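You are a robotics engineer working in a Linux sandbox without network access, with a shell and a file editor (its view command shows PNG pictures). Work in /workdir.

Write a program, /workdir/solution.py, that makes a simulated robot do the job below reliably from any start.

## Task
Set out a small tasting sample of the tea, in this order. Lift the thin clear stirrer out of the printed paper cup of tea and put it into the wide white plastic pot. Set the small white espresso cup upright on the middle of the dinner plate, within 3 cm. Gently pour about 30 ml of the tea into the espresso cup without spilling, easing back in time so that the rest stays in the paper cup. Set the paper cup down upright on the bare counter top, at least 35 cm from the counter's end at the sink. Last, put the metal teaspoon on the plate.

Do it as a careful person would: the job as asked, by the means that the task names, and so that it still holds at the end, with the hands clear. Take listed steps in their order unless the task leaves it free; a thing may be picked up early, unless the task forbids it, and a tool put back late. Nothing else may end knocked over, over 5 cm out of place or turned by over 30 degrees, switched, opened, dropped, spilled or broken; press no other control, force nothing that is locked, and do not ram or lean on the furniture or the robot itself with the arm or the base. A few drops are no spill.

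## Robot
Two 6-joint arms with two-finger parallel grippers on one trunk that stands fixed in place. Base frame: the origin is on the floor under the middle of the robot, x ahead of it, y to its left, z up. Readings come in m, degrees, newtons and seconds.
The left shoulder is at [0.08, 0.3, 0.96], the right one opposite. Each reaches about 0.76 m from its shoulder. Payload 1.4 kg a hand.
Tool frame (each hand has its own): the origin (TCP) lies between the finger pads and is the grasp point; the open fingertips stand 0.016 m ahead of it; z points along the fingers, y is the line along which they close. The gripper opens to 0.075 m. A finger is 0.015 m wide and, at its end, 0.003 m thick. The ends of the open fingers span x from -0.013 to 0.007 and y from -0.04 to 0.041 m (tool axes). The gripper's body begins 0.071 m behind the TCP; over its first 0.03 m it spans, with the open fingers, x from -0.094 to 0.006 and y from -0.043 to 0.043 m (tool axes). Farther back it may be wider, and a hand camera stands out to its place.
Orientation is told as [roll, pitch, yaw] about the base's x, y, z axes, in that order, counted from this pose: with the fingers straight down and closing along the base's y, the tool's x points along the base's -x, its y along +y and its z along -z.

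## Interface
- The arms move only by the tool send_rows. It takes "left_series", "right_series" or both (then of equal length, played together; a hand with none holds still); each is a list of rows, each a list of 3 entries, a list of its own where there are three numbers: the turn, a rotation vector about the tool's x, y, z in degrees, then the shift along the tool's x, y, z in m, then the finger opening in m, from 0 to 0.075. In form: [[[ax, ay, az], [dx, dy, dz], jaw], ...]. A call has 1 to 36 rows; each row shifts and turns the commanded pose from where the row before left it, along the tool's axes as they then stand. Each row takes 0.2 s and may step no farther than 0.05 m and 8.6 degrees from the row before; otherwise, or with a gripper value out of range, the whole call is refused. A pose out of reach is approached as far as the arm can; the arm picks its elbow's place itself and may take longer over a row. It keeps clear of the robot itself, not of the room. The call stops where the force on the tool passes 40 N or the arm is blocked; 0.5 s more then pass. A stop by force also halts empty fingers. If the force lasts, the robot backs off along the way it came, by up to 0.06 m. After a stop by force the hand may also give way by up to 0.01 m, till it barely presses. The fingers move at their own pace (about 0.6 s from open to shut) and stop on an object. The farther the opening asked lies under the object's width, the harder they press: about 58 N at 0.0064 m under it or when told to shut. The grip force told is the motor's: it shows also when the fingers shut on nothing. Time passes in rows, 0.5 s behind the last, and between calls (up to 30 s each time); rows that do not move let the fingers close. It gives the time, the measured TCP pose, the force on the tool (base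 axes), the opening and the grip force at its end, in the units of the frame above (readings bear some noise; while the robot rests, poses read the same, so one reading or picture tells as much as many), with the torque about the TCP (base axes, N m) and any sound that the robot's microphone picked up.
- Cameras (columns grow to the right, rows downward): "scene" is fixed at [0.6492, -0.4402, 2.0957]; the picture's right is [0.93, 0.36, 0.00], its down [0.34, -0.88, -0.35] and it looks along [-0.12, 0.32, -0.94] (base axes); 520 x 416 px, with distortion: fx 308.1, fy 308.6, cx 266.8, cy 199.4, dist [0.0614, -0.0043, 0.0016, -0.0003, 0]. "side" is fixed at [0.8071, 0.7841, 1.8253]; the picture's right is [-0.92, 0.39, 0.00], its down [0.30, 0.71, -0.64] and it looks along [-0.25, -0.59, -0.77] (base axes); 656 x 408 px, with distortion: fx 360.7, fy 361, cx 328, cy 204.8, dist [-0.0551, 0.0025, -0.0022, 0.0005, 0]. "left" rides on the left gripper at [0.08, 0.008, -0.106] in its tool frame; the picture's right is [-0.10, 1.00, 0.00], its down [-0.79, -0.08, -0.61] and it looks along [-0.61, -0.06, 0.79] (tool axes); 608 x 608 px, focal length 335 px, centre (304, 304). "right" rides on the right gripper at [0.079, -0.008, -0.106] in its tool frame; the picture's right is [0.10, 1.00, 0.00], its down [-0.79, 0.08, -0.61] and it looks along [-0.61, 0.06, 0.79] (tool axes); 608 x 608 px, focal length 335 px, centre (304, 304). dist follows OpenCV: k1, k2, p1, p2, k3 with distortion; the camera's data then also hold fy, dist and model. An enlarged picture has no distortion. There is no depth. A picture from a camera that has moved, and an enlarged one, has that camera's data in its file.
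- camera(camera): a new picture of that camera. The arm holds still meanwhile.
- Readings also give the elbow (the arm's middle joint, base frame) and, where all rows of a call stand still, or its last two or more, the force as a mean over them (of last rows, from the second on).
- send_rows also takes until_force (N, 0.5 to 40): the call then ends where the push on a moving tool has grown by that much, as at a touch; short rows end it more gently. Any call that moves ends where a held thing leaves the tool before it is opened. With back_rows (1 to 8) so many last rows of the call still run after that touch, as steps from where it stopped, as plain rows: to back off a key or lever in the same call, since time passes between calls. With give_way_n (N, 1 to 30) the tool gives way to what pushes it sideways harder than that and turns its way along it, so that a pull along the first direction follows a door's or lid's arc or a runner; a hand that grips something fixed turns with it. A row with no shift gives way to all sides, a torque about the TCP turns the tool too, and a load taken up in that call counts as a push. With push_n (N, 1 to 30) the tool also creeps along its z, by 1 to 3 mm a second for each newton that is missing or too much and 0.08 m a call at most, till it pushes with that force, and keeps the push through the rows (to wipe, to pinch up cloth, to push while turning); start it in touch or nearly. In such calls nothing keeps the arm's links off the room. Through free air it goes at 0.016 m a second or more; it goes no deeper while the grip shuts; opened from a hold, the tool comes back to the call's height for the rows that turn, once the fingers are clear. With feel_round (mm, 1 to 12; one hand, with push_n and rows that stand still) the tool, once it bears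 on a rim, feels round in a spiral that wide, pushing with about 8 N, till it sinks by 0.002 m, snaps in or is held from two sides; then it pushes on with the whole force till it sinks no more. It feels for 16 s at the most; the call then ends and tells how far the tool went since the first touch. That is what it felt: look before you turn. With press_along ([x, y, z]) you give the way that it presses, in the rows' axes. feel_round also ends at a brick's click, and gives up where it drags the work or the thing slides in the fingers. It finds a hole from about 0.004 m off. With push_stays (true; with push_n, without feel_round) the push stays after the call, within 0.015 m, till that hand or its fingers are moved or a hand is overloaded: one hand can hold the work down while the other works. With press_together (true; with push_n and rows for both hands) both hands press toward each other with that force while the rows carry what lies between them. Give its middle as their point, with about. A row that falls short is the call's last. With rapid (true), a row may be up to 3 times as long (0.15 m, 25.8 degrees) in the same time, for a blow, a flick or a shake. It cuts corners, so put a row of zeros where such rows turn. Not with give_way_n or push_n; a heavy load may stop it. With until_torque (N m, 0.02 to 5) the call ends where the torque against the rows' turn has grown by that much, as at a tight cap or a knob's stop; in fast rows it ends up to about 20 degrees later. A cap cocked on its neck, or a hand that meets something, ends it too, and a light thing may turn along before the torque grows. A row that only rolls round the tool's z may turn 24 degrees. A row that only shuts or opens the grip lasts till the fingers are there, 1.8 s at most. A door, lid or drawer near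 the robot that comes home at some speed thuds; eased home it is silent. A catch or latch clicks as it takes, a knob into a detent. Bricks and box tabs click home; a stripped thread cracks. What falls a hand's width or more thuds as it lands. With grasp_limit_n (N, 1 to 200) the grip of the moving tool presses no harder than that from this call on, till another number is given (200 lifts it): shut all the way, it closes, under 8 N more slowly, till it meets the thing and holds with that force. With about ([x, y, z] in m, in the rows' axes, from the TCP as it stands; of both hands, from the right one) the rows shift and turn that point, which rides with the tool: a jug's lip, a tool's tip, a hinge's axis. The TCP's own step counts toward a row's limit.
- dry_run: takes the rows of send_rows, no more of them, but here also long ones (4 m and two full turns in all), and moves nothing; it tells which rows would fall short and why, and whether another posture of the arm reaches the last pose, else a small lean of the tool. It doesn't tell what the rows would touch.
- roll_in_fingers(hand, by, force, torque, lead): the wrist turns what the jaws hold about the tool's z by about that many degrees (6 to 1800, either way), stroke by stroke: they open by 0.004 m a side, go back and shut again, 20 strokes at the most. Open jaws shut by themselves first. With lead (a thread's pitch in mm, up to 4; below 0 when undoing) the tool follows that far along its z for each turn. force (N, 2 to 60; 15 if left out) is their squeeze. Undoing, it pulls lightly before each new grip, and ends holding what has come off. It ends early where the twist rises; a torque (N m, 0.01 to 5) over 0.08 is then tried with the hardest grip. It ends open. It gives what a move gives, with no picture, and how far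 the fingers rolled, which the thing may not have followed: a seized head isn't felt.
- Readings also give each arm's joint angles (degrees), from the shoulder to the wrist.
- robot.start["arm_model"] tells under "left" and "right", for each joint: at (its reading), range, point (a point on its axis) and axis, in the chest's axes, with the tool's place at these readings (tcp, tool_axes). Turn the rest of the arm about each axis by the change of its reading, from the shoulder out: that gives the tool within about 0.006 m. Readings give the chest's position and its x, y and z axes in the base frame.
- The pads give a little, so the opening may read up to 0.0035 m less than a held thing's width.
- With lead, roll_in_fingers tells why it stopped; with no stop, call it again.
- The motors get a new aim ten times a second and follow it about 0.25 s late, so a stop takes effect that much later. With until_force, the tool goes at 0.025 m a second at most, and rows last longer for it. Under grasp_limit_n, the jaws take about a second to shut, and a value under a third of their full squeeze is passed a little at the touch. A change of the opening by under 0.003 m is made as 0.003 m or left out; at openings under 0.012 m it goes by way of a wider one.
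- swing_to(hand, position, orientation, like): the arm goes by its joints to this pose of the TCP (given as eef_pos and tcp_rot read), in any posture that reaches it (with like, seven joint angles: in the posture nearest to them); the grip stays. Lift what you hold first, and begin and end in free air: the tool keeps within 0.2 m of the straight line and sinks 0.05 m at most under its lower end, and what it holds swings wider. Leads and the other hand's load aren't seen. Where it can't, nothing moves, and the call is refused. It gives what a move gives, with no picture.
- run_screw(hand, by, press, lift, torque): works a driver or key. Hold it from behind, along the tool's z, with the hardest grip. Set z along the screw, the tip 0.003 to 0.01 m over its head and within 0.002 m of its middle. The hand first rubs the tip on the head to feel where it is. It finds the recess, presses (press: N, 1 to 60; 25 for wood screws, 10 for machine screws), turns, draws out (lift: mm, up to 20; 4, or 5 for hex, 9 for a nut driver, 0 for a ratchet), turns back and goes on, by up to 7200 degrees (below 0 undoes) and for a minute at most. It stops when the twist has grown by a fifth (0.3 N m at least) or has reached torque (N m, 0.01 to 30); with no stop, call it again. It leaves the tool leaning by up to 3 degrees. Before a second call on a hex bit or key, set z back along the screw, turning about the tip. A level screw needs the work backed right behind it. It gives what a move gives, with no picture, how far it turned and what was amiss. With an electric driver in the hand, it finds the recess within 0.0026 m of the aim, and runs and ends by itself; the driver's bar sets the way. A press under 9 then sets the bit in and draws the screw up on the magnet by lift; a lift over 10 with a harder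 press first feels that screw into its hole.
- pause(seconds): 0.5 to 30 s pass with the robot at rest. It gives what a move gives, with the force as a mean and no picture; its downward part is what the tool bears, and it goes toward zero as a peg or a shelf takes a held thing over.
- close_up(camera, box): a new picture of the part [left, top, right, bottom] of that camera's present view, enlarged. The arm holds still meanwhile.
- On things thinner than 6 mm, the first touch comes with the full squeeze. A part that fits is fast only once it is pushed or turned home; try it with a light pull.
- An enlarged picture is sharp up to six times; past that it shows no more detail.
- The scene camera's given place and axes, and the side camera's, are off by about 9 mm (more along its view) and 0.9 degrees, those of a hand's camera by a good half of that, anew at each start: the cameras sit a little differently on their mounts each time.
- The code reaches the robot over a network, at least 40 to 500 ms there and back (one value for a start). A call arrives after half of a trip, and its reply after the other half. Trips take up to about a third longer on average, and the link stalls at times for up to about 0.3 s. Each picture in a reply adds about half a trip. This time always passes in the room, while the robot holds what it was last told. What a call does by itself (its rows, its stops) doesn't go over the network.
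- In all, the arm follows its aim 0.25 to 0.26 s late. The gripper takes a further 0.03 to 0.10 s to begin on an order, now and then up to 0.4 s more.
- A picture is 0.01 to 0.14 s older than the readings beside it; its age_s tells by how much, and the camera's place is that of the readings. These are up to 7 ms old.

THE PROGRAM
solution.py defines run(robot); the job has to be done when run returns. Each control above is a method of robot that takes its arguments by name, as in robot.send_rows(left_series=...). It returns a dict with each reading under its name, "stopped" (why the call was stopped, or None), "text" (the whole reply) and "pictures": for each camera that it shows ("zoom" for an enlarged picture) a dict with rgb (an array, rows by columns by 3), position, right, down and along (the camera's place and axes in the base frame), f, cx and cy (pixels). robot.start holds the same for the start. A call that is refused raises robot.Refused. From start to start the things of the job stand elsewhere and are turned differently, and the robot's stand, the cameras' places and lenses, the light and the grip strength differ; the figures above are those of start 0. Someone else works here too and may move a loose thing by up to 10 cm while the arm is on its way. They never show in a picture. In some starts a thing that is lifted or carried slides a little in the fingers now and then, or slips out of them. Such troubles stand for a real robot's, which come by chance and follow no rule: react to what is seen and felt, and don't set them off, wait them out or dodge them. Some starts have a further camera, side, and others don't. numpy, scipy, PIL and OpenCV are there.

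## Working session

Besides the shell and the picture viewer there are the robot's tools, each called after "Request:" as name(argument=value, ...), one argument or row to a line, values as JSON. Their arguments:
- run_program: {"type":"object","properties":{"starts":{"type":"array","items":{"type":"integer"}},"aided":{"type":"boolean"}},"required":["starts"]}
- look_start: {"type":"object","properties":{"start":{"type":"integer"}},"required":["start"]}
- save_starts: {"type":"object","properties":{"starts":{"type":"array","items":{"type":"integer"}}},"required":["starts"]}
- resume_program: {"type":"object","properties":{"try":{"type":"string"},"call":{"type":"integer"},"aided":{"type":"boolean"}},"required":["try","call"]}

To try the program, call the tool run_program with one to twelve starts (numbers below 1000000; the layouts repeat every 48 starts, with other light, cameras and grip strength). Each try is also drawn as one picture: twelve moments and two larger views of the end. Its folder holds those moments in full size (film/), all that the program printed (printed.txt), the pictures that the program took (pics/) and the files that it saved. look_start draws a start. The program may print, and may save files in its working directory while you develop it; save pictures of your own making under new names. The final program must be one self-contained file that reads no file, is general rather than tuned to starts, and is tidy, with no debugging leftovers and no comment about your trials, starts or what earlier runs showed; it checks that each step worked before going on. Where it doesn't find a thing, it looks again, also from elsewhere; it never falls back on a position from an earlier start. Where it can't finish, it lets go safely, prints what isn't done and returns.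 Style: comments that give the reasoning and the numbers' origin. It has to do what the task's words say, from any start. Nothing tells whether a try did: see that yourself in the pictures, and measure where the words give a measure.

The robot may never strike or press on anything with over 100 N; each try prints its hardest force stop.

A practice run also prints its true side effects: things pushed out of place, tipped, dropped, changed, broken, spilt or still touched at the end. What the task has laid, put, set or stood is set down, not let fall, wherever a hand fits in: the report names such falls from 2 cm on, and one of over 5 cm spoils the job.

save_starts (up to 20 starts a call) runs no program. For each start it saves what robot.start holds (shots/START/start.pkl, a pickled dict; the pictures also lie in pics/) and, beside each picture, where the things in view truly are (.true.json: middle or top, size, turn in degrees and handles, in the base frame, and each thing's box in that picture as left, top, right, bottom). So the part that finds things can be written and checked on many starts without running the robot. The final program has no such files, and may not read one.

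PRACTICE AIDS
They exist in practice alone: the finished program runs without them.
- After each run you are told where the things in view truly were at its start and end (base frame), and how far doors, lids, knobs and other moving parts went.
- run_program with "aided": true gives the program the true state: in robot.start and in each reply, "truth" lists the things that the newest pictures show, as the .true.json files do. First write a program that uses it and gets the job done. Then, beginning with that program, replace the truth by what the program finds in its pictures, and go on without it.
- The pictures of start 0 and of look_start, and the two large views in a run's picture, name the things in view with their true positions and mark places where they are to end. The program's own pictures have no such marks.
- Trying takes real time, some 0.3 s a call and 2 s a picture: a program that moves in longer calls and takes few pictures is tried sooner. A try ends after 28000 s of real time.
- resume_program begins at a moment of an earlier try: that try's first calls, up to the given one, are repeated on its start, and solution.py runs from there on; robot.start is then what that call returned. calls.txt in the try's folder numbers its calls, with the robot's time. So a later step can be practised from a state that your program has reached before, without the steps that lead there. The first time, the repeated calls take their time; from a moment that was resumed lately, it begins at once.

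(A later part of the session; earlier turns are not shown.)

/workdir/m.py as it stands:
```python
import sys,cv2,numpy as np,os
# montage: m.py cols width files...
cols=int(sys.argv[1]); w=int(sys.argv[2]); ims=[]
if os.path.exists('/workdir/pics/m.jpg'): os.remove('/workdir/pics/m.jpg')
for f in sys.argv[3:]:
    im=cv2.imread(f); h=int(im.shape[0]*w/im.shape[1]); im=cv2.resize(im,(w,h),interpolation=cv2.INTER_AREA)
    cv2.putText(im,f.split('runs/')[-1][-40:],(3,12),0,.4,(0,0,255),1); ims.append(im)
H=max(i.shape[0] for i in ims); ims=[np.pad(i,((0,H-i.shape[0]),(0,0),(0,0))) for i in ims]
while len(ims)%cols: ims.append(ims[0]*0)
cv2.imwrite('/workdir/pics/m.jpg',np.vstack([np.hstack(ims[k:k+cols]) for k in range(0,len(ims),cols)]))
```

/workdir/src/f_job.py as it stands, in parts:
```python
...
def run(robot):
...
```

View /workdir/runs/045_start259/film.png

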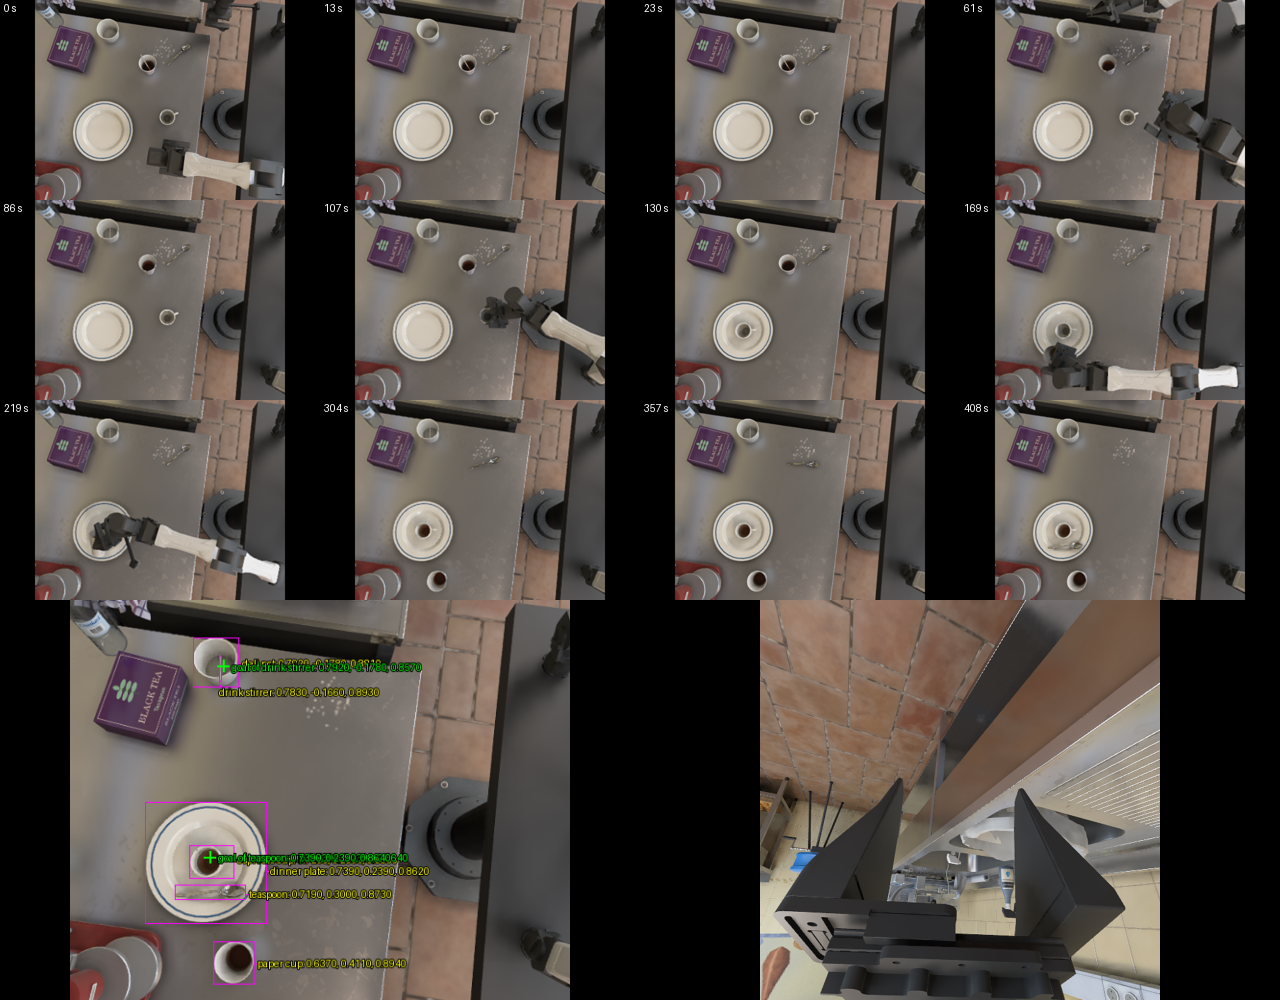

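```bash
cd /workdir; ls runs/045_start259 runs/045_start259/pics | head -120; cat runs/045_start259/calls.txt | tail -90; cat pl.py
```

```text
runs/045_start259:
calls.txt
film
film.png
pics
printed.txt
solution.py

runs/045_start259/pics:
000_left.json
000_left.png
000_right.json
000_right.png
000_scene.json
000_scene.png
000_side.json
000_side.png
006_scene.json
006_scene.png
007_zoom.json
007_zoom.png
008_zoom.json
008_zoom.png
009_scene.json
009_scene.png
010_zoom.json
010_zoom.png
011_scene.json
011_scene.png
012_zoom.json
012_zoom.png
013_scene.json
013_scene.png
014_zoom.json
014_zoom.png
015_scene.json
015_scene.png
016_zoom.json
016_zoom.png
017_zoom.json
017_zoom.png
018_zoom.json
018_zoom.png
019_zoom.json
019_zoom.png
020_zoom.json
020_zoom.png
021_zoom.json
021_zoom.png
023_scene.json
023_scene.png
026_left.json
026_left.png
029_right.json
029_right.png
031_right.json
031_right.png
034_right.json
034_right.png
037_right.json
037_right.png
046_right.json
046_right.png
059_zoom.json
059_zoom.png
060_zoom.json
060_zoom.png
061_zoom.json
061_zoom.png
063_zoom.json
063_zoom.png
064_zoom.json
064_zoom.png
065_scene.json
065_scene.png
068_left.json
068_left.png
070_left.json
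070_left.png
074_left.json
074_left.png
079_left.json
079_left.png
081_left.json
081_left.png
084_left.json
084_left.png
092_zoom.json
092_zoom.png
094_zoom.json
094_zoom.png
095_zoom.json
095_zoom.png
096_zoom.json
096_zoom.png
097_zoom.json
097_zoom.png
098_scene.json
098_scene.png
101_right.json
101_right.png
102_zoom.json
102_zoom.png
106_left.json
106_left.png
108_left.json
108_left.png
111_left.json
111_left.png
116_left.json
116_left.png
119_left.json
119_left.png
121_left.json
121_left.png
129_zoom.json
129_zoom.png
130_zoom.json
130_zoom.png
132_right.json
132 257.4 s send_rows
133 258.6 s send_rows
134 261.0 s send_rows
135 262.7 s send_rows
136 266.3 s send_rows
137 266.6 s close_up
138 267.0 s close_up
139 267.5 s close_up
140 267.9 s close_up
141 268.4 s close_up
142 269.0 s camera
143 278.0 s send_rows
144 278.3 s camera
145 280.8 s send_rows
146 281.1 s camera
147 282.8 s send_rows
148 285.3 s send_rows
149 286.7 s send_rows
150 288.0 s send_rows
151 291.3 s send_rows
152 293.3 s send_rows
153 295.6 s send_rows
154 296.8 s send_rows
155 298.6 s send_rows
156 304.4 s send_rows
157 304.6 s close_up
158 305.1 s close_up
159 305.5 s close_up
160 305.9 s close_up
161 306.4 s close_up
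162 307.1 s close_up
163 307.5 s close_up
164 307.9 s close_up
165 308.4 s close_up
166 313.0 s close_up
167 313.5 s camera
168 320.9 s send_rows
169 321.2 s camera
170 323.6 s send_rows
171 323.9 s camera
172 325.6 s send_rows
173 328.0 s send_rows
174 329.3 s send_rows
175 330.7 s send_rows
176 334.2 s send_rows
177 336.6 s send_rows
178 337.8 s send_rows
179 339.7 s send_rows
180 341.1 s send_rows
181 347.1 s send_rows
182 347.4 s close_up
183 347.8 s close_up
184 348.3 s close_up
185 348.8 s close_up
186 349.3 s close_up
187 349.9 s close_up
188 350.2 s close_up
189 350.6 s close_up
190 351.1 s close_up
191 356.9 s close_up
192 357.4 s camera
193 364.8 s send_rows
194 365.1 s camera
195 367.6 s send_rows
196 367.9 s camera
197 369.7 s send_rows
198 371.1 s send_rows
199 373.4 s send_rows
200 374.8 s send_rows
201 376.2 s send_rows
202 377.7 s send_rows
203 380.8 s send_rows
204 382.8 s send_rows
205 386.9 s send_rows
206 387.1 s camera
207 389.2 s send_rows
208 389.5 s camera
209 391.1 s send_rows
210 393.5 s send_rows
211 394.9 s send_rows
212 396.1 s send_rows
213 398.0 s send_rows
214 399.6 s send_rows
215 404.4 s send_rows
216 404.7 s close_up
217 405.1 s close_up
218 405.6 s close_up
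219 406.1 s close_up
220 406.5 s close_up
221 407.5 s camera
"""plate after the pour, seen from above, turned so that the pour goes to the right"""
import sys,re,glob,cv2,numpy as np
from ex import *
ims=[]
for pat in sys.argv[1:]:
  for f in sorted(glob.glob(f'runs/{pat}/trace.txt')):
    run=f.split('/')[1]; txt=open(f).read()
    pours=[(int(m[1]),np.array(m[2].split(),float)) for m in re.finditer(r'(\d+) pour \[(.*)\]',txt)]
    if not pours: continue
    ev=[e for e in events(run,['espresso cup']) if e[1]>pours[0][0] and e[3]>.5]
    pl=[e for e in events(run,['dinner plate']) if e[1]>pours[0][0] and e[3]>.5]
    for e in (ev[:1]+ev[-1:] if '-a' in sys.argv else ev[-1:]):
        v=min(pl,key=lambda p:abs(p[1]-e[1]))[5]; tw=pours[0][1][3]
        a,b=np.meshgrid(np.linspace(-.13,.13,400),np.linspace(.13,-.13,400))
        P=e[4][:3,3]+a[...,None]*S.heading(tw)+b[...,None]*S.heading(tw+90)
        im=cv2.remap(v.rgb[:,:,::-1].copy(),v.project(P).astype(np.float32),None,cv2.INTER_CUBIC)
        cv2.putText(im,f'{run} {e[1]}',(3,14),0,.5,(0,0,255)); ims.append(im)
n=min(4,len(ims))
while len(ims)%n: ims.append(0*ims[0])
cv2.imwrite('pics/m.jpg',np.vstack([np.hstack(ims[k:k+n]) for k in range(0,len(ims),n)]))
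```

```bash
cd /workdir; ls runs/045_start259/pics/*.png | tail -50 | tr '\n' ' '; echo; ls runs/045_start259/film; ls runs/045_start250/pics/*.png | tail -8
```

```text
runs/045_start259/pics/133_zoom.png runs/045_start259/pics/137_left.png runs/045_start259/pics/140_left.png runs/045_start259/pics/147_zoom.png runs/045_start259/pics/148_zoom.png runs/045_start259/pics/151_right.png runs/045_start259/pics/152_zoom.png runs/045_start259/pics/155_left.png runs/045_start259/pics/166_zoom.png runs/045_start259/pics/167_zoom.png runs/045_start259/pics/168_zoom.png runs/045_start259/pics/169_zoom.png runs/045_start259/pics/170_zoom.png runs/045_start259/pics/171_scene.png runs/045_start259/pics/173_right.png runs/045_start259/pics/175_right.png runs/045_start259/pics/188_zoom.png runs/045_start259/pics/189_zoom.png runs/045_start259/pics/190_zoom.png runs/045_start259/pics/191_zoom.png runs/045_start259/pics/192_zoom.png runs/045_start259/pics/193_zoom.png runs/045_start259/pics/194_zoom.png runs/045_start259/pics/195_zoom.png runs/045_start259/pics/196_zoom.png runs/045_start259/pics/197_zoom.png runs/045_start259/pics/198_scene.png runs/045_start259/pics/200_left.png runs/045_start259/pics/202_left.png runs/045_start259/pics/214_zoom.png runs/045_start259/pics/215_zoom.png runs/045_start259/pics/216_zoom.png runs/045_start259/pics/218_zoom.png runs/045_start259/pics/219_zoom.png runs/045_start259/pics/220_zoom.png runs/045_start259/pics/221_zoom.png runs/045_start259/pics/222_zoom.png runs/045_start259/pics/223_zoom.png runs/045_start259/pics/224_zoom.png runs/045_start259/pics/225_scene.png runs/045_start259/pics/227_left.png runs/045_start259/pics/229_left.png runs/045_start259/pics/240_left.png runs/045_start259/pics/242_left.png runs/045_start259/pics/251_zoom.png runs/045_start259/pics/252_zoom.png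 runs/045_start259/pics/253_zoom.png runs/045_start259/pics/254_zoom.png runs/045_start259/pics/255_zoom.png runs/045_start259/pics/256_scene.png 
00_0s.png
01_13s.png
02_23s.png
03_61s.png
04_86s.png
05_107s.png
06_130s.png
07_169s.png
08_219s.png
09_304s.png
10_357s.png
11_408s.png
runs/045_start250/pics/178_right.png
runs/045_start250/pics/180_right.png
runs/045_start250/pics/191_zoom.png
runs/045_start250/pics/192_zoom.png
runs/045_start250/pics/193_zoom.png
runs/045_start250/pics/194_zoom.png
runs/045_start250/pics/195_zoom.png
runs/045_start250/pics/196_scene.png
```

```bash
cd /workdir; R=runs/045_start259/pics; python m.py 4 400 $R/173_right.png $R/175_right.png $R/200_left.png $R/202_left.png $R/251_zoom.png runs/045_start250/pics/191_zoom.png $R/152_zoom.png $R/252_zoom.png; ls runs/045_start250/pics/*zoom.png | tail -14
```

```text
runs/045_start250/pics/129_zoom.png
runs/045_start250/pics/142_zoom.png
runs/045_start250/pics/143_zoom.png
runs/045_start250/pics/147_zoom.png
runs/045_start250/pics/160_zoom.png
runs/045_start250/pics/161_zoom.png
runs/045_start250/pics/162_zoom.png
runs/045_start250/pics/163_zoom.png
runs/045_start250/pics/164_zoom.png
runs/045_start250/pics/191_zoom.png
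runs/045_start250/pics/192_zoom.png
runs/045_start250/pics/193_zoom.png
runs/045_start250/pics/194_zoom.png
runs/045_start250/pics/195_zoom.png
```

View /workdir/pics/m.jpg

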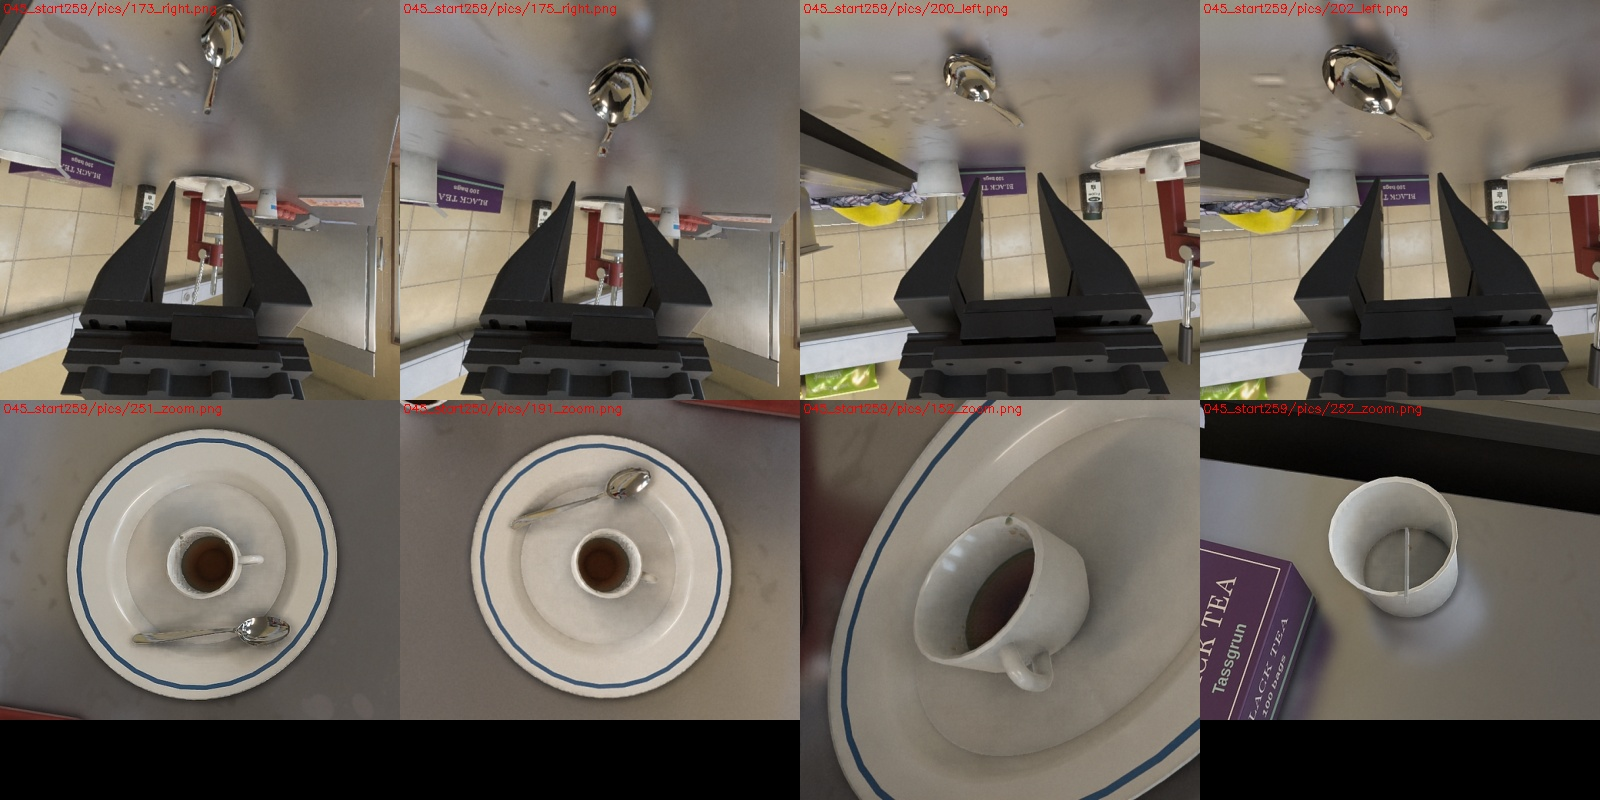

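Request:
run_program(
  starts=[260,261,262,263,264,265,266,267,268,269,270,271],
)

```text
start 260: the program ran to its end; ended at 343 s after 210 calls; force stops 0; side effects: none; picture: runs/046_start260/film.png
truly, at the start (base frame, m): deli pot middle [0.717, -0.422, 0.881], turned -104.0 degrees; espresso cup middle [0.429, -0.103, 0.878], turned 67.0 degrees; dinner plate middle [0.707, -0.165, 0.862], turned -163.0 degrees; paper cup middle [0.55, -0.398, 0.894], turned -90.0 degrees; cooled counter top top [0.71, 0.65, 0.85], turned -90.0 degrees; teaspoon middle [0.369, -0.454, 0.857], turned -3.0 degrees; ham pack middle [0.43, 0.25, 0.855], turned -90.0 degrees; cooled counter defrost button middle [0.322, -0.441, 0.678], slid to -0.0 (shut 0.0, open 0.004); mince portion middle [0.66, 0.37, 0.889], turned 56.0 degrees; cooled counter standby button middle [0.322, -0.441, 0.663], slid to -0.0 (shut 0.0, open 0.004); mince portion middle [0.66, 0.47, 0.889], turned 67.0 degrees; prep board middle [0.71, 0.47, 0.859], turned -88.0 degrees; mince portion middle [0.66, 0.57, 0.889], turned -174.0 degrees; mince portion middle [0.76, 0.47, 0.889], turned -101.0 degrees; deep steel pan middle [0.592, -0.818, 0.94], turned -1.0 degrees
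truly, at the end (base frame, m): drink stirrer middle [0.717, -0.409, 0.891], turned -3.0 degrees; deli pot middle [0.717, -0.422, 0.881], turned -104.0 degrees; espresso cup middle [0.718, -0.16, 0.883], turned 35.0 degrees; dinner plate middle [0.707, -0.165, 0.862], turned -163.0 degrees; paper cup middle [0.528, -0.033, 0.894], turned -45.0 degrees; cooled counter top top [0.71, 0.65, 0.85], turned -90.0 degrees; teaspoon middle [0.667, -0.116, 0.873], turned 34.0 degrees
truly, parts that move: cooled counter defrost button slides from 0 (shut) to 4 (open) mm: -0 at the start, -0 to -0 on the way, -0 at the end; cooled counter standby button slides from 0 (shut) to 4 (open) mm: -0 at the start, -0 to -0 on the way, -0 at the end; burger press ram slides from 0 (shut) to 97 (open) mm: -0 at the start, -0 to -0 on the way, -0 at the end; burger press lever turns from 0 (shut) to 92 (open) degrees: -0 at the start, -0 to -0 on the way, -0 at the end
While trying to put the teaspoon on the plate: the teaspoon has slipped out of the fingers.
While trying to put the teaspoon on the plate: the teaspoon has slipped out of the fingers.
All done; the sample reads 33 ml.

start 261: the program ran to its end; ended at 325 s after 185 calls; force stops 0; side effects: none; picture: runs/046_start261/film.png
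truly, at the start (base frame, m): deli pot middle [0.721, -0.426, 0.881], turned -48.0 degrees; espresso cup middle [0.456, -0.123, 0.878], turned 89.0 degrees; dinner plate middle [0.729, -0.143, 0.862], turned -71.0 degrees; paper cup middle [0.55, -0.398, 0.894], turned -90.0 degrees; cooled counter top top [0.71, 0.65, 0.85], turned -90.0 degrees; teaspoon middle [0.364, -0.528, 0.857], turned 152.0 degrees; ham pack middle [0.43, 0.25, 0.855], turned -90.0 degrees; mince portion middle [0.66, 0.37, 0.889], turned 56.0 degrees; cooled counter defrost button middle [0.322, -0.441, 0.678], slid to -0.0 (shut 0.0, open 0.004); cooled counter standby button middle [0.322, -0.441, 0.663], slid to -0.0 (shut 0.0, open 0.004); mince portion middle [0.66, 0.47, 0.889], turned 67.0 degrees; prep board middle [0.71, 0.47, 0.859], turned -88.0 degrees; mince portion middle [0.66, 0.57, 0.889], turned -174.0 degrees; mince portion middle [0.76, 0.47, 0.889], turned -101.0 degrees; deep steel pan middle [0.592, -0.818, 0.94], turned -1.0 degrees
truly, at the end (base frame, m): drink stirrer middle [0.71, -0.436, 0.891], turned -25.0 degrees; deli pot middle [0.721, -0.426, 0.881], turned -48.0 degrees; espresso cup middle [0.724, -0.139, 0.883], turned 49.0 degrees; dinner plate middle [0.729, -0.143, 0.862], turned -71.0 degrees; paper cup middle [0.533, -0.019, 0.894], turned -53.0 degrees; cooled counter top top [0.71, 0.65, 0.85], turned -90.0 degrees; teaspoon middle [0.688, -0.091, 0.874], turned -151.0 degrees
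truly, parts that move: cooled counter defrost button slides from 0 (shut) to 4 (open) mm: -0 at the start, -0 to -0 on the way, -0 at the end; cooled counter standby button slides from 0 (shut) to 4 (open) mm: -0 at the start, -0 to -0 on the way, -0 at the end; burger press ram slides from 0 (shut) to 97 (open) mm: -0 at the start, -0 to -0 on the way, -0 at the end; burger press lever turns from 0 (shut) to 92 (open) degrees: -0 at the start, -0 to -0 on the way, -0 at the end
All done; the sample reads 31 ml.

start 262: the program ran to its end; ended at 347 s after 168 calls; force stops 0; side effects: none; picture: runs/046_start262/film.png
truly, at the start (base frame, m): drink stirrer middle [0.559, -0.505, 0.907], turned -92.0 degrees; deli pot middle [0.657, -0.658, 0.881], turned -95.0 degrees; espresso cup middle [0.406, -0.259, 0.878], turned -6.0 degrees; dinner plate middle [0.702, -0.286, 0.862], turned 9.0 degrees; paper cup middle [0.55, -0.498, 0.894], turned -90.0 degrees; cooled counter top top [0.71, 0.55, 0.85], turned -90.0 degrees; teaspoon middle [0.384, -0.572, 0.857], turned -6.0 degrees; ham pack middle [0.43, 0.15, 0.855], turned -90.0 degrees; cooled counter defrost button middle [0.322, -0.541, 0.678], slid to -0.0 (shut 0.0, open 0.004); mince portion middle [0.66, 0.27, 0.889], turned 56.0 degrees; cooled counter standby button middle [0.322, -0.541, 0.663], slid to -0.0 (shut 0.0, open 0.004); mince portion middle [0.66, 0.37, 0.889], turned 67.0 degrees; mince portion middle [0.66, 0.47, 0.889], turned -174.0 degrees; prep board middle [0.71, 0.37, 0.859], turned -88.0 degrees; mince portion middle [0.76, 0.37, 0.889], turned -101.0 degrees; mince portion middle [0.76, 0.47, 0.889], turned 175.0 degrees
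truly, at the end (base frame, m): drink stirrer middle [0.66, -0.645, 0.891], turned -17.0 degrees; deli pot middle [0.657, -0.658, 0.881], turned -95.0 degrees; espresso cup middle [0.711, -0.289, 0.883], turned -12.0 degrees; dinner plate middle [0.702, -0.286, 0.862], turned 9.0 degrees; paper cup middle [0.542, -0.124, 0.894], turned -49.0 degrees; cooled counter top top [0.71, 0.55, 0.85], turned -90.0 degrees; teaspoon middle [0.691, -0.217, 0.874], turned 19.0 degrees
truly, parts that move: cooled counter defrost button slides from 0 (shut) to 4 (open) mm: -0 at the start, -0 to -0 on the way, -0 at the end; cooled counter standby button slides from 0 (shut) to 4 (open) mm: -0 at the start, -0 to -0 on the way, -0 at the end; burger press ram slides from 0 (shut) to 97 (open) mm: -0 at the start, -0 to -0 on the way, -0 at the end; burger press lever turns from 0 (shut) to 92 (open) degrees: -0 at the start, -0 to -0 on the way, -0 at the end; condenser panel turns from 0 (shut) to 95 (open) degrees: 0 at the start, 0 to 0 on the way, 0 at the end
All done; the sample reads 31 ml.

start 263: the program ran to its end; ended at 290 s after 169 calls; force stops 0; side effects: none; picture: runs/046_start263/film.png
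truly, at the start (base frame, m): deli pot middle [0.667, -0.469, 0.881], turned -126.0 degrees; espresso cup middle [0.395, -0.194, 0.878], turned -69.0 degrees; dinner plate middle [0.739, -0.148, 0.862], turned -75.0 degrees; paper cup middle [0.55, -0.398, 0.894], turned -90.0 degrees; cooled counter top top [0.71, 0.65, 0.85], turned -90.0 degrees; teaspoon middle [0.379, -0.563, 0.857], turned -8.0 degrees; ham pack middle [0.43, 0.25, 0.855], turned -90.0 degrees; cooled counter defrost button middle [0.322, -0.441, 0.678], slid to -0.0 (shut 0.0, open 0.004); mince portion middle [0.66, 0.37, 0.889], turned 56.0 degrees; cooled counter standby button middle [0.322, -0.441, 0.663], slid to -0.0 (shut 0.0, open 0.004); mince portion middle [0.66, 0.47, 0.889], turned 67.0 degrees; prep board middle [0.71, 0.47, 0.859], turned -88.0 degrees; mince portion middle [0.66, 0.57, 0.889], turned -174.0 degrees; mince portion middle [0.76, 0.47, 0.889], turned -101.0 degrees; deep steel pan middle [0.592, -0.818, 0.94], turned -1.0 degrees
truly, at the end (base frame, m): drink stirrer middle [0.676, -0.458, 0.891], turned -26.0 degrees; deli pot middle [0.667, -0.469, 0.881], turned -126.0 degrees; espresso cup middle [0.735, -0.157, 0.883], turned -31.0 degrees; dinner plate middle [0.739, -0.148, 0.862], turned -75.0 degrees; paper cup middle [0.551, -0.022, 0.894], turned -45.0 degrees; cooled counter top top [0.71, 0.65, 0.85], turned -90.0 degrees; teaspoon middle [0.702, -0.093, 0.873], turned 31.0 degrees
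truly, parts that move: cooled counter defrost button slides from 0 (shut) to 4 (open) mm: -0 at the start, -0 to -0 on the way, -0 at the end; cooled counter standby button slides from 0 (shut) to 4 (open) mm: -0 at the start, -0 to -0 on the way, -0 at the end; burger press ram slides from 0 (shut) to 97 (open) mm: -0 at the start, -0 to -0 on the way, -0 at the end; burger press lever turns from 0 (shut) to 92 (open) degrees: -0 at the start, -0 to -0 on the way, -0 at the end
All done; the sample reads 39 ml.

start 264: the program ran to its end; ended at 288 s after 167 calls; force stops 0; side effects: none; picture: runs/046_start264/film.png
truly, at the start (base frame, m): drink stirrer middle [0.559, -0.505, 0.907], turned -92.0 degrees; deli pot middle [0.653, -0.638, 0.881], turned 147.0 degrees; espresso cup middle [0.373, -0.271, 0.878], turned -172.0 degrees; dinner plate middle [0.663, -0.264, 0.862], turned 92.0 degrees; paper cup middle [0.55, -0.498, 0.894], turned -90.0 degrees; cooled counter top top [0.71, 0.55, 0.85], turned -90.0 degrees; teaspoon middle [0.445, -0.632, 0.857], turned -155.0 degrees; ham pack middle [0.43, 0.15, 0.855], turned -90.0 degrees; cooled counter defrost button middle [0.322, -0.541, 0.678], slid to -0.0 (shut 0.0, open 0.004); mince portion middle [0.66, 0.27, 0.889], turned 56.0 degrees; cooled counter standby button middle [0.322, -0.541, 0.663], slid to -0.0 (shut 0.0, open 0.004); mince portion middle [0.66, 0.37, 0.889], turned 67.0 degrees; mince portion middle [0.66, 0.47, 0.889], turned -174.0 degrees; prep board middle [0.71, 0.37, 0.859], turned -88.0 degrees; mince portion middle [0.76, 0.37, 0.889], turned -101.0 degrees; mince portion middle [0.76, 0.47, 0.889], turned 175.0 degrees
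truly, at the end (base frame, m): drink stirrer middle [0.649, -0.651, 0.892], turned -134.0 degrees; deli pot middle [0.653, -0.639, 0.881], turned 146.0 degrees; espresso cup middle [0.658, -0.266, 0.883], turned -175.0 degrees; dinner plate middle [0.663, -0.264, 0.862], turned 91.0 degrees; paper cup middle [0.5, -0.086, 0.894], turned -41.0 degrees; cooled counter top top [0.71, 0.55, 0.85], turned -90.0 degrees; teaspoon middle [0.654, -0.213, 0.867], turned -156.0 degrees
truly, parts that move: cooled counter defrost button slides from 0 (shut) to 4 (open) mm: -0 at the start, -0 to -0 on the way, -0 at the end; cooled counter standby button slides from 0 (shut) to 4 (open) mm: -0 at the start, -0 to -0 on the way, -0 at the end; burger press ram slides from 0 (shut) to 97 (open) mm: -0 at the start, -0 to -0 on the way, -0 at the end; burger press lever turns from 0 (shut) to 92 (open) degrees: -0 at the start, -0 to -0 on the way, -0 at the end
All done; the sample reads 30 ml.

start 265: the program ran to its end; ended at 341 s after 166 calls; force stops 0; side effects: none; picture: runs/046_start265/film.png
truly, at the start (base frame, m): deli pot middle [0.688, -0.475, 0.881], turned -27.0 degrees; espresso cup middle [0.49, -0.241, 0.878], turned -21.0 degrees; dinner plate middle [0.731, -0.155, 0.862], turned 157.0 degrees; paper cup middle [0.55, -0.398, 0.894], turned -90.0 degrees; cooled counter top top [0.71, 0.65, 0.85], turned -90.0 degrees; teaspoon middle [0.433, -0.423, 0.857], turned -20.0 degrees; ham pack middle [0.43, 0.25, 0.855], turned -90.0 degrees; mince portion middle [0.66, 0.37, 0.889], turned 56.0 degrees; cooled counter defrost button middle [0.322, -0.441, 0.678], slid to -0.0 (shut 0.0, open 0.004); cooled counter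 standby button middle [0.322, -0.441, 0.663], slid to -0.0 (shut 0.0, open 0.004); mince portion middle [0.66, 0.47, 0.889], turned 67.0 degrees; prep board middle [0.71, 0.47, 0.859], turned -88.0 degrees; mince portion middle [0.66, 0.57, 0.889], turned -174.0 degrees; mince portion middle [0.76, 0.47, 0.889], turned -101.0 degrees; deep steel pan middle [0.592, -0.818, 0.94], turned -1.0 degrees
truly, at the end (base frame, m): drink stirrer middle [0.691, -0.462, 0.89], turned -15.0 degrees; deli pot middle [0.688, -0.475, 0.881], turned -27.0 degrees; espresso cup middle [0.743, -0.153, 0.883], turned -8.0 degrees; dinner plate middle [0.731, -0.155, 0.862], turned 157.0 degrees; paper cup middle [0.605, 0.019, 0.894], turned -46.0 degrees; cooled counter top top [0.71, 0.65, 0.85], turned -90.0 degrees; teaspoon middle [0.731, -0.219, 0.873], turned -9.0 degrees
truly, parts that move: cooled counter defrost button slides from 0 (shut) to 4 (open) mm: -0 at the start, -0 to -0 on the way, -0 at the end; cooled counter standby button slides from 0 (shut) to 4 (open) mm: -0 at the start, -0 to -0 on the way, -0 at the end; burger press ram slides from 0 (shut) to 97 (open) mm: -0 at the start, -0 to -0 on the way, -0 at the end; burger press lever turns from 0 (shut) to 92 (open) degrees: -0 at the start, -0 to -0 on the way, -0 at the end
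All done; the sample reads 33 ml.

start 266: the program ran to its end; ended at 360 s after 207 calls; force stops 0; side effects: none; picture: runs/046_start266/film.png
truly, at the start (base frame, m): drink stirrer middle [0.559, -0.505, 0.907], turned -92.0 degrees; deli pot middle [0.685, -0.589, 0.881], turned -156.0 degrees; espresso cup middle [0.474, -0.31, 0.878], turned 100.0 degrees; dinner plate middle [0.649, -0.318, 0.862], turned -89.0 degrees; paper cup middle [0.55, -0.498, 0.894], turned -90.0 degrees; cooled counter top top [0.71, 0.55, 0.85], turned -90.0 degrees; teaspoon middle [0.452, -0.477, 0.857], turned 99.0 degrees; ham pack middle [0.43, 0.15, 0.855], turned -90.0 degrees; cooled counter defrost button middle [0.322, -0.541, 0.678], slid to -0.0 (shut 0.0, open 0.004); mince portion middle [0.66, 0.27, 0.889], turned 56.0 degrees; cooled counter standby button middle [0.322, -0.541, 0.663], slid to -0.0 (shut 0.0, open 0.004); mince portion middle [0.66, 0.37, 0.889], turned 67.0 degrees; mince portion middle [0.66, 0.47, 0.889], turned -174.0 degrees; prep board middle [0.71, 0.37, 0.859], turned -88.0 degrees; mince portion middle [0.76, 0.37, 0.889], turned -101.0 degrees; mince portion middle [0.76, 0.47, 0.889], turned 175.0 degrees
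truly, at the end (base frame, m): drink stirrer middle [0.693, -0.577, 0.891], turned -18.0 degrees; deli pot middle [0.685, -0.589, 0.881], turned -156.0 degrees; espresso cup middle [0.644, -0.312, 0.883], turned 167.0 degrees; dinner plate middle [0.649, -0.318, 0.862], turned -89.0 degrees; paper cup middle [0.583, -0.114, 0.894], turned -54.0 degrees; cooled counter top top [0.71, 0.55, 0.85], turned -90.0 degrees; teaspoon middle [0.649, -0.373, 0.868], turned 164.0 degrees
truly, parts that move: cooled counter defrost button slides from 0 (shut) to 4 (open) mm: -0 at the start, -0 to -0 on the way, -0 at the end; cooled counter standby button slides from 0 (shut) to 4 (open) mm: -0 at the start, -0 to -0 on the way, -0 at the end; burger press ram slides from 0 (shut) to 97 (open) mm: -0 at the start, -0 to -0 on the way, -0 at the end; burger press lever turns from 0 (shut) to 92 (open) degrees: -0 at the start, -0 to -0 on the way, -0 at the end; condenser panel turns from 0 (shut) to 95 (open) degrees: 0 at the start, 0 to 0 on the way, 0 at the end
While trying to set the espresso cup on the plate: the espresso cup has slipped out of the fingers.
While trying to put the teaspoon on the plate: the teaspoon has slipped out of the fingers.
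All done; the sample reads 33 ml.

start 267: the program ran to its end; ended at 256 s after 164 calls; force stops 0; side effects: none; picture: runs/046_start267/film.png
truly, at the start (base frame, m): drink stirrer middle [0.559, -0.505, 0.907], turned -92.0 degrees; deli pot middle [0.7, -0.628, 0.881], turned -42.0 degrees; espresso cup middle [0.344, -0.296, 0.878], turned -128.0 degrees; dinner plate middle [0.7, -0.237, 0.862], turned 66.0 degrees; paper cup middle [0.55, -0.498, 0.894], turned -90.0 degrees; cooled counter top top [0.71, 0.55, 0.85], turned -90.0 degrees; teaspoon middle [0.425, -0.547, 0.857], turned 144.0 degrees; ham pack middle [0.43, 0.15, 0.855], turned -90.0 degrees; cooled counter defrost button middle [0.322, -0.541, 0.678], slid to -0.0 (shut 0.0, open 0.004); mince portion middle [0.66, 0.27, 0.889], turned 56.0 degrees; mince portion middle [0.66, 0.37, 0.889], turned 67.0 degrees; cooled counter standby button middle [0.322, -0.541, 0.663], slid to -0.0 (shut 0.0, open 0.004); mince portion middle [0.66, 0.47, 0.889], turned -174.0 degrees; prep board middle [0.71, 0.37, 0.859], turned -88.0 degrees; mince portion middle [0.76, 0.37, 0.889], turned -101.0 degrees; mince portion middle [0.76, 0.47, 0.889], turned 175.0 degrees
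truly, at the end (base frame, m): deli pot middle [0.7, -0.628, 0.881], turned -42.0 degrees; espresso cup middle [0.694, -0.242, 0.883], turned -161.0 degrees; dinner plate middle [0.7, -0.237, 0.862], turned 66.0 degrees; paper cup middle [0.546, -0.076, 0.894], turned -48.0 degrees; cooled counter top top [0.71, 0.55, 0.85], turned -90.0 degrees; teaspoon middle [0.667, -0.178, 0.874], turned -155.0 degrees
truly, parts that move: cooled counter defrost button slides from 0 (shut) to 4 (open) mm: -0 at the start, -0 to -0 on the way, -0 at the end; cooled counter standby button slides from 0 (shut) to 4 (open) mm: -0 at the start, -0 to -0 on the way, -0 at the end; burger press ram slides from 0 (shut) to 97 (open) mm: -0 at the start, -0 to -0 on the way, -0 at the end; burger press lever turns from 0 (shut) to 92 (open) degrees: -0 at the start, -0 to -0 on the way, -0 at the end; condenser panel turns from 0 (shut) to 95 (open) degrees: 0 at the start, 0 to 0 on the way, 0 at the end
All done; the sample reads 30 ml.

start 268: the program ran to its end; ended at 366 s after 227 calls; force stops 0; side effects: none; picture: runs/046_start268/film.png
truly, at the start (base frame, m): drink stirrer middle [0.609, -0.055, 0.907], turned -92.0 degrees; deli pot middle [0.719, -0.143, 0.881], turned -163.0 degrees; espresso cup middle [0.417, 0.09, 0.878], turned -69.0 degrees; dinner plate middle [0.775, 0.215, 0.862], turned 90.0 degrees; paper cup middle [0.6, -0.048, 0.894], turned -90.0 degrees; cooled counter top top [0.76, 1.0, 0.85], turned -90.0 degrees; teaspoon middle [0.573, -0.177, 0.857], turned -94.0 degrees; cooled counter defrost button middle [0.372, -0.091, 0.678], slid to -0.0 (shut 0.0, open 0.004); cooled counter standby button middle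 [0.372, -0.091, 0.663], slid to -0.0 (shut 0.0, open 0.004); ham pack middle [0.48, 0.6, 0.855], turned -90.0 degrees; deep steel pan middle [0.642, -0.468, 0.94], turned -1.0 degrees
truly, at the end (base frame, m): drink stirrer middle [0.728, -0.154, 0.891], turned -152.0 degrees; deli pot middle [0.719, -0.143, 0.881], turned -163.0 degrees; espresso cup middle [0.773, 0.215, 0.883], turned -30.0 degrees; dinner plate middle [0.775, 0.215, 0.862], turned 90.0 degrees; paper cup middle [0.628, 0.408, 0.894], turned -39.0 degrees; cooled counter top top [0.76, 1.0, 0.85], turned -90.0 degrees; teaspoon middle [0.743, 0.155, 0.874], turned -33.0 degrees; ham pack middle [0.48, 0.6, 0.855], turned -90.0 degrees
truly, parts that move: cooled counter defrost button slides from 0 (shut) to 4 (open) mm: -0 at the start, -0 to -0 on the way, -0 at the end; cooled counter standby button slides from 0 (shut) to 4 (open) mm: -0 at the start, -0 to -0 on the way, -0 at the end; burger press ram slides from 0 (shut) to 97 (open) mm: -0 at the start, -0 to -0 on the way, -0 at the end; burger press lever turns from 0 (shut) to 92 (open) degrees: -0 at the start, -0 to -0 on the way, -0 at the end; condenser panel turns from 0 (shut) to 95 (open) degrees: 0 at the start, 0 to 0 on the way, 0 at the end
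While trying to put the teaspoon on the plate: the teaspoon has slipped out of the fingers.
All done; the sample reads 34 ml.

start 269: the program ran to its end; ended at 330 s after 169 calls; force stops 0; side effects: none; picture: runs/046_start269/film.png
truly, at the start (base frame, m): drink stirrer middle [0.559, -0.405, 0.907], turned -92.0 degrees; deli pot middle [0.726, -0.537, 0.881], turned 74.0 degrees; espresso cup middle [0.478, -0.244, 0.878], turned 6.0 degrees; dinner plate middle [0.71, -0.154, 0.862], turned 107.0 degrees; paper cup middle [0.55, -0.398, 0.894], turned -90.0 degrees; cooled counter top top [0.71, 0.65, 0.85], turned -90.0 degrees; teaspoon middle [0.397, -0.457, 0.857], turned -159.0 degrees; ham pack middle [0.43, 0.25, 0.855], turned -90.0 degrees; cooled counter defrost button middle [0.322, -0.441, 0.678], slid to -0.0 (shut 0.0, open 0.004); mince portion middle [0.66, 0.37, 0.889], turned 56.0 degrees; cooled counter standby button middle [0.322, -0.441, 0.663], slid to -0.0 (shut 0.0, open 0.004); mince portion middle [0.66, 0.47, 0.889], turned 67.0 degrees; prep board middle [0.71, 0.47, 0.859], turned -88.0 degrees; mince portion middle [0.66, 0.57, 0.889], turned -174.0 degrees; mince portion middle [0.76, 0.47, 0.889], turned -101.0 degrees; deep steel pan middle [0.592, -0.818, 0.94], turned -1.0 degrees
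truly, at the end (base frame, m): drink stirrer middle [0.725, -0.522, 0.893], turned -88.0 degrees; deli pot middle [0.726, -0.537, 0.881], turned 74.0 degrees; espresso cup middle [0.721, -0.15, 0.883], turned 15.0 degrees; dinner plate middle [0.71, -0.154, 0.862], turned 107.0 degrees; paper cup middle [0.525, -0.038, 0.894], turned -41.0 degrees; cooled counter top top [0.71, 0.65, 0.85], turned -90.0 degrees; teaspoon middle [0.672, -0.103, 0.873], turned -143.0 degrees
truly, parts that move: cooled counter defrost button slides from 0 (shut) to 4 (open) mm: -0 at the start, -0 to -0 on the way, -0 at the end; cooled counter standby button slides from 0 (shut) to 4 (open) mm: -0 at the start, -0 to -0 on the way, -0 at the end; burger press ram slides from 0 (shut) to 97 (open) mm: -0 at the start, -0 to -0 on the way, -0 at the end; burger press lever turns from 0 (shut) to 92 (open) degrees: -0 at the start, -0 to -0 on the way, -0 at the end
All done; the sample reads 33 ml.

start 270: the program ran to its end; ended at 276 s after 165 calls; force stops 0; side effects: none; picture: runs/046_start270/film.png
truly, at the start (base frame, m): drink stirrer middle [0.559, -0.405, 0.907], turned -92.0 degrees; deli pot middle [0.724, -0.419, 0.881], turned -1.0 degrees; espresso cup middle [0.335, -0.205, 0.878], turned 171.0 degrees; dinner plate middle [0.575, -0.165, 0.862], turned 70.0 degrees; paper cup middle [0.55, -0.398, 0.894], turned -90.0 degrees; teaspoon middle [0.41, -0.5, 0.857], turned 136.0 degrees; ham pack middle [0.43, 0.25, 0.855], turned -90.0 degrees; mince portion middle [0.66, 0.37, 0.889], turned 56.0 degrees; cooled counter defrost button middle [0.322, -0.441, 0.678], slid to -0.0 (shut 0.0, open 0.004); mince portion middle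 [0.66, 0.47, 0.889], turned 67.0 degrees; cooled counter standby button middle [0.322, -0.441, 0.663], slid to -0.0 (shut 0.0, open 0.004); prep board middle [0.71, 0.47, 0.859], turned -88.0 degrees; mince portion middle [0.66, 0.57, 0.889], turned -174.0 degrees; mince portion middle [0.76, 0.47, 0.889], turned -101.0 degrees; deep steel pan middle [0.592, -0.818, 0.94], turned -1.0 degrees
truly, at the end (base frame, m): drink stirrer middle [0.72, -0.432, 0.89], turned 165.0 degrees; deli pot middle [0.724, -0.419, 0.881], turned -1.0 degrees; espresso cup middle [0.571, -0.163, 0.883], turned 180.0 degrees; dinner plate middle [0.575, -0.165, 0.862], turned 70.0 degrees; paper cup middle [0.508, 0.048, 0.894], turned -37.0 degrees; teaspoon middle [0.588, -0.226, 0.869], turned 170.0 degrees
truly, parts that move: cooled counter defrost button slides from 0 (shut) to 4 (open) mm: -0 at the start, -0 to -0 on the way, -0 at the end; cooled counter standby button slides from 0 (shut) to 4 (open) mm: -0 at the start, -0 to -0 on the way, -0 at the end; burger press ram slides from 0 (shut) to 97 (open) mm: -0 at the start, -0 to -0 on the way, -0 at the end; burger press lever turns from 0 (shut) to 92 (open) degrees: -0 at the start, -0 to -0 on the way, -0 at the end
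All done; the sample reads 31 ml.

start 271: the program ran to its end; ended at 534 s after 315 calls; force stops 0; side effects: none; picture: runs/046_start271/film.png
truly, at the start (base frame, m): drink stirrer middle [0.559, -0.405, 0.907], turned -92.0 degrees; deli pot middle [0.68, -0.481, 0.881], turned -98.0 degrees; espresso cup middle [0.349, -0.267, 0.878], turned -104.0 degrees; dinner plate middle [0.658, -0.109, 0.862], turned 76.0 degrees; paper cup middle [0.55, -0.398, 0.894], turned -90.0 degrees; cooled counter top top [0.71, 0.65, 0.85], turned -90.0 degrees; teaspoon middle [0.407, -0.473, 0.857], turned -118.0 degrees; ham pack middle [0.43, 0.25, 0.855], turned -90.0 degrees; mince portion middle [0.66, 0.37, 0.889], turned 56.0 degrees; cooled counter defrost button middle [0.322, -0.441, 0.678], slid to -0.0 (shut 0.0, open 0.004); cooled counter standby button middle [0.322, -0.441, 0.663], slid to -0.0 (shut 0.0, open 0.004); mince portion middle [0.66, 0.47, 0.889], turned 67.0 degrees; prep board middle [0.71, 0.47, 0.859], turned -88.0 degrees; mince portion middle [0.66, 0.57, 0.889], turned -174.0 degrees; mince portion middle [0.76, 0.47, 0.889], turned -101.0 degrees; deep steel pan middle [0.592, -0.818, 0.94], turned -1.0 degrees
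truly, at the end (base frame, m): drink stirrer middle [0.667, -0.476, 0.892], turned 0.0 degrees; deli pot middle [0.68, -0.481, 0.881], turned -98.0 degrees; espresso cup middle [0.653, -0.113, 0.883], turned -147.0 degrees; dinner plate middle [0.658, -0.109, 0.862], turned 76.0 degrees; paper cup middle [0.488, 0.047, 0.894], turned -35.0 degrees; cooled counter top top [0.71, 0.65, 0.85], turned -90.0 degrees; teaspoon middle [0.659, -0.17, 0.869], turned -23.0 degrees
truly, parts that move: cooled counter defrost button slides from 0 (shut) to 4 (open) mm: -0 at the start, -0 to -0 on the way, -0 at the end; cooled counter standby button slides from 0 (shut) to 4 (open) mm: -0 at the start, -0 to -0 on the way, -0 at the end; burger press ram slides from 0 (shut) to 97 (open) mm: -0 at the start, -0 to -0 on the way, -0 at the end; burger press lever turns from 0 (shut) to 92 (open) degrees: -0 at the start, -0 to -0 on the way, -0 at the end
While trying to put the stirrer into the pot: the stirrer has slipped out of the fingers.
While trying to put the stirrer into the pot: the fingers have missed the stirrer.
While trying to set the espresso cup on the plate: the espresso cup has slipped out of the fingers.
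All done; the sample reads 31 ml.
```

```bash
cd /workdir; cat > ends.py <<'E'
"""last close-ups (plate, pot) of final-build runs"""
import sys,glob,subprocess
k=int(sys.argv[1]); files=[]
for pat in sys.argv[2:]:
    for r in sorted(glob.glob('runs/'+pat)):
        z=sorted(glob.glob(r+'/pics/*_zoom.png'))
        files.append(z[k])
subprocess.run(['python','m.py','4','400']+files)
E
python ends.py -5 '046_*'
```

```text
(no output)
```

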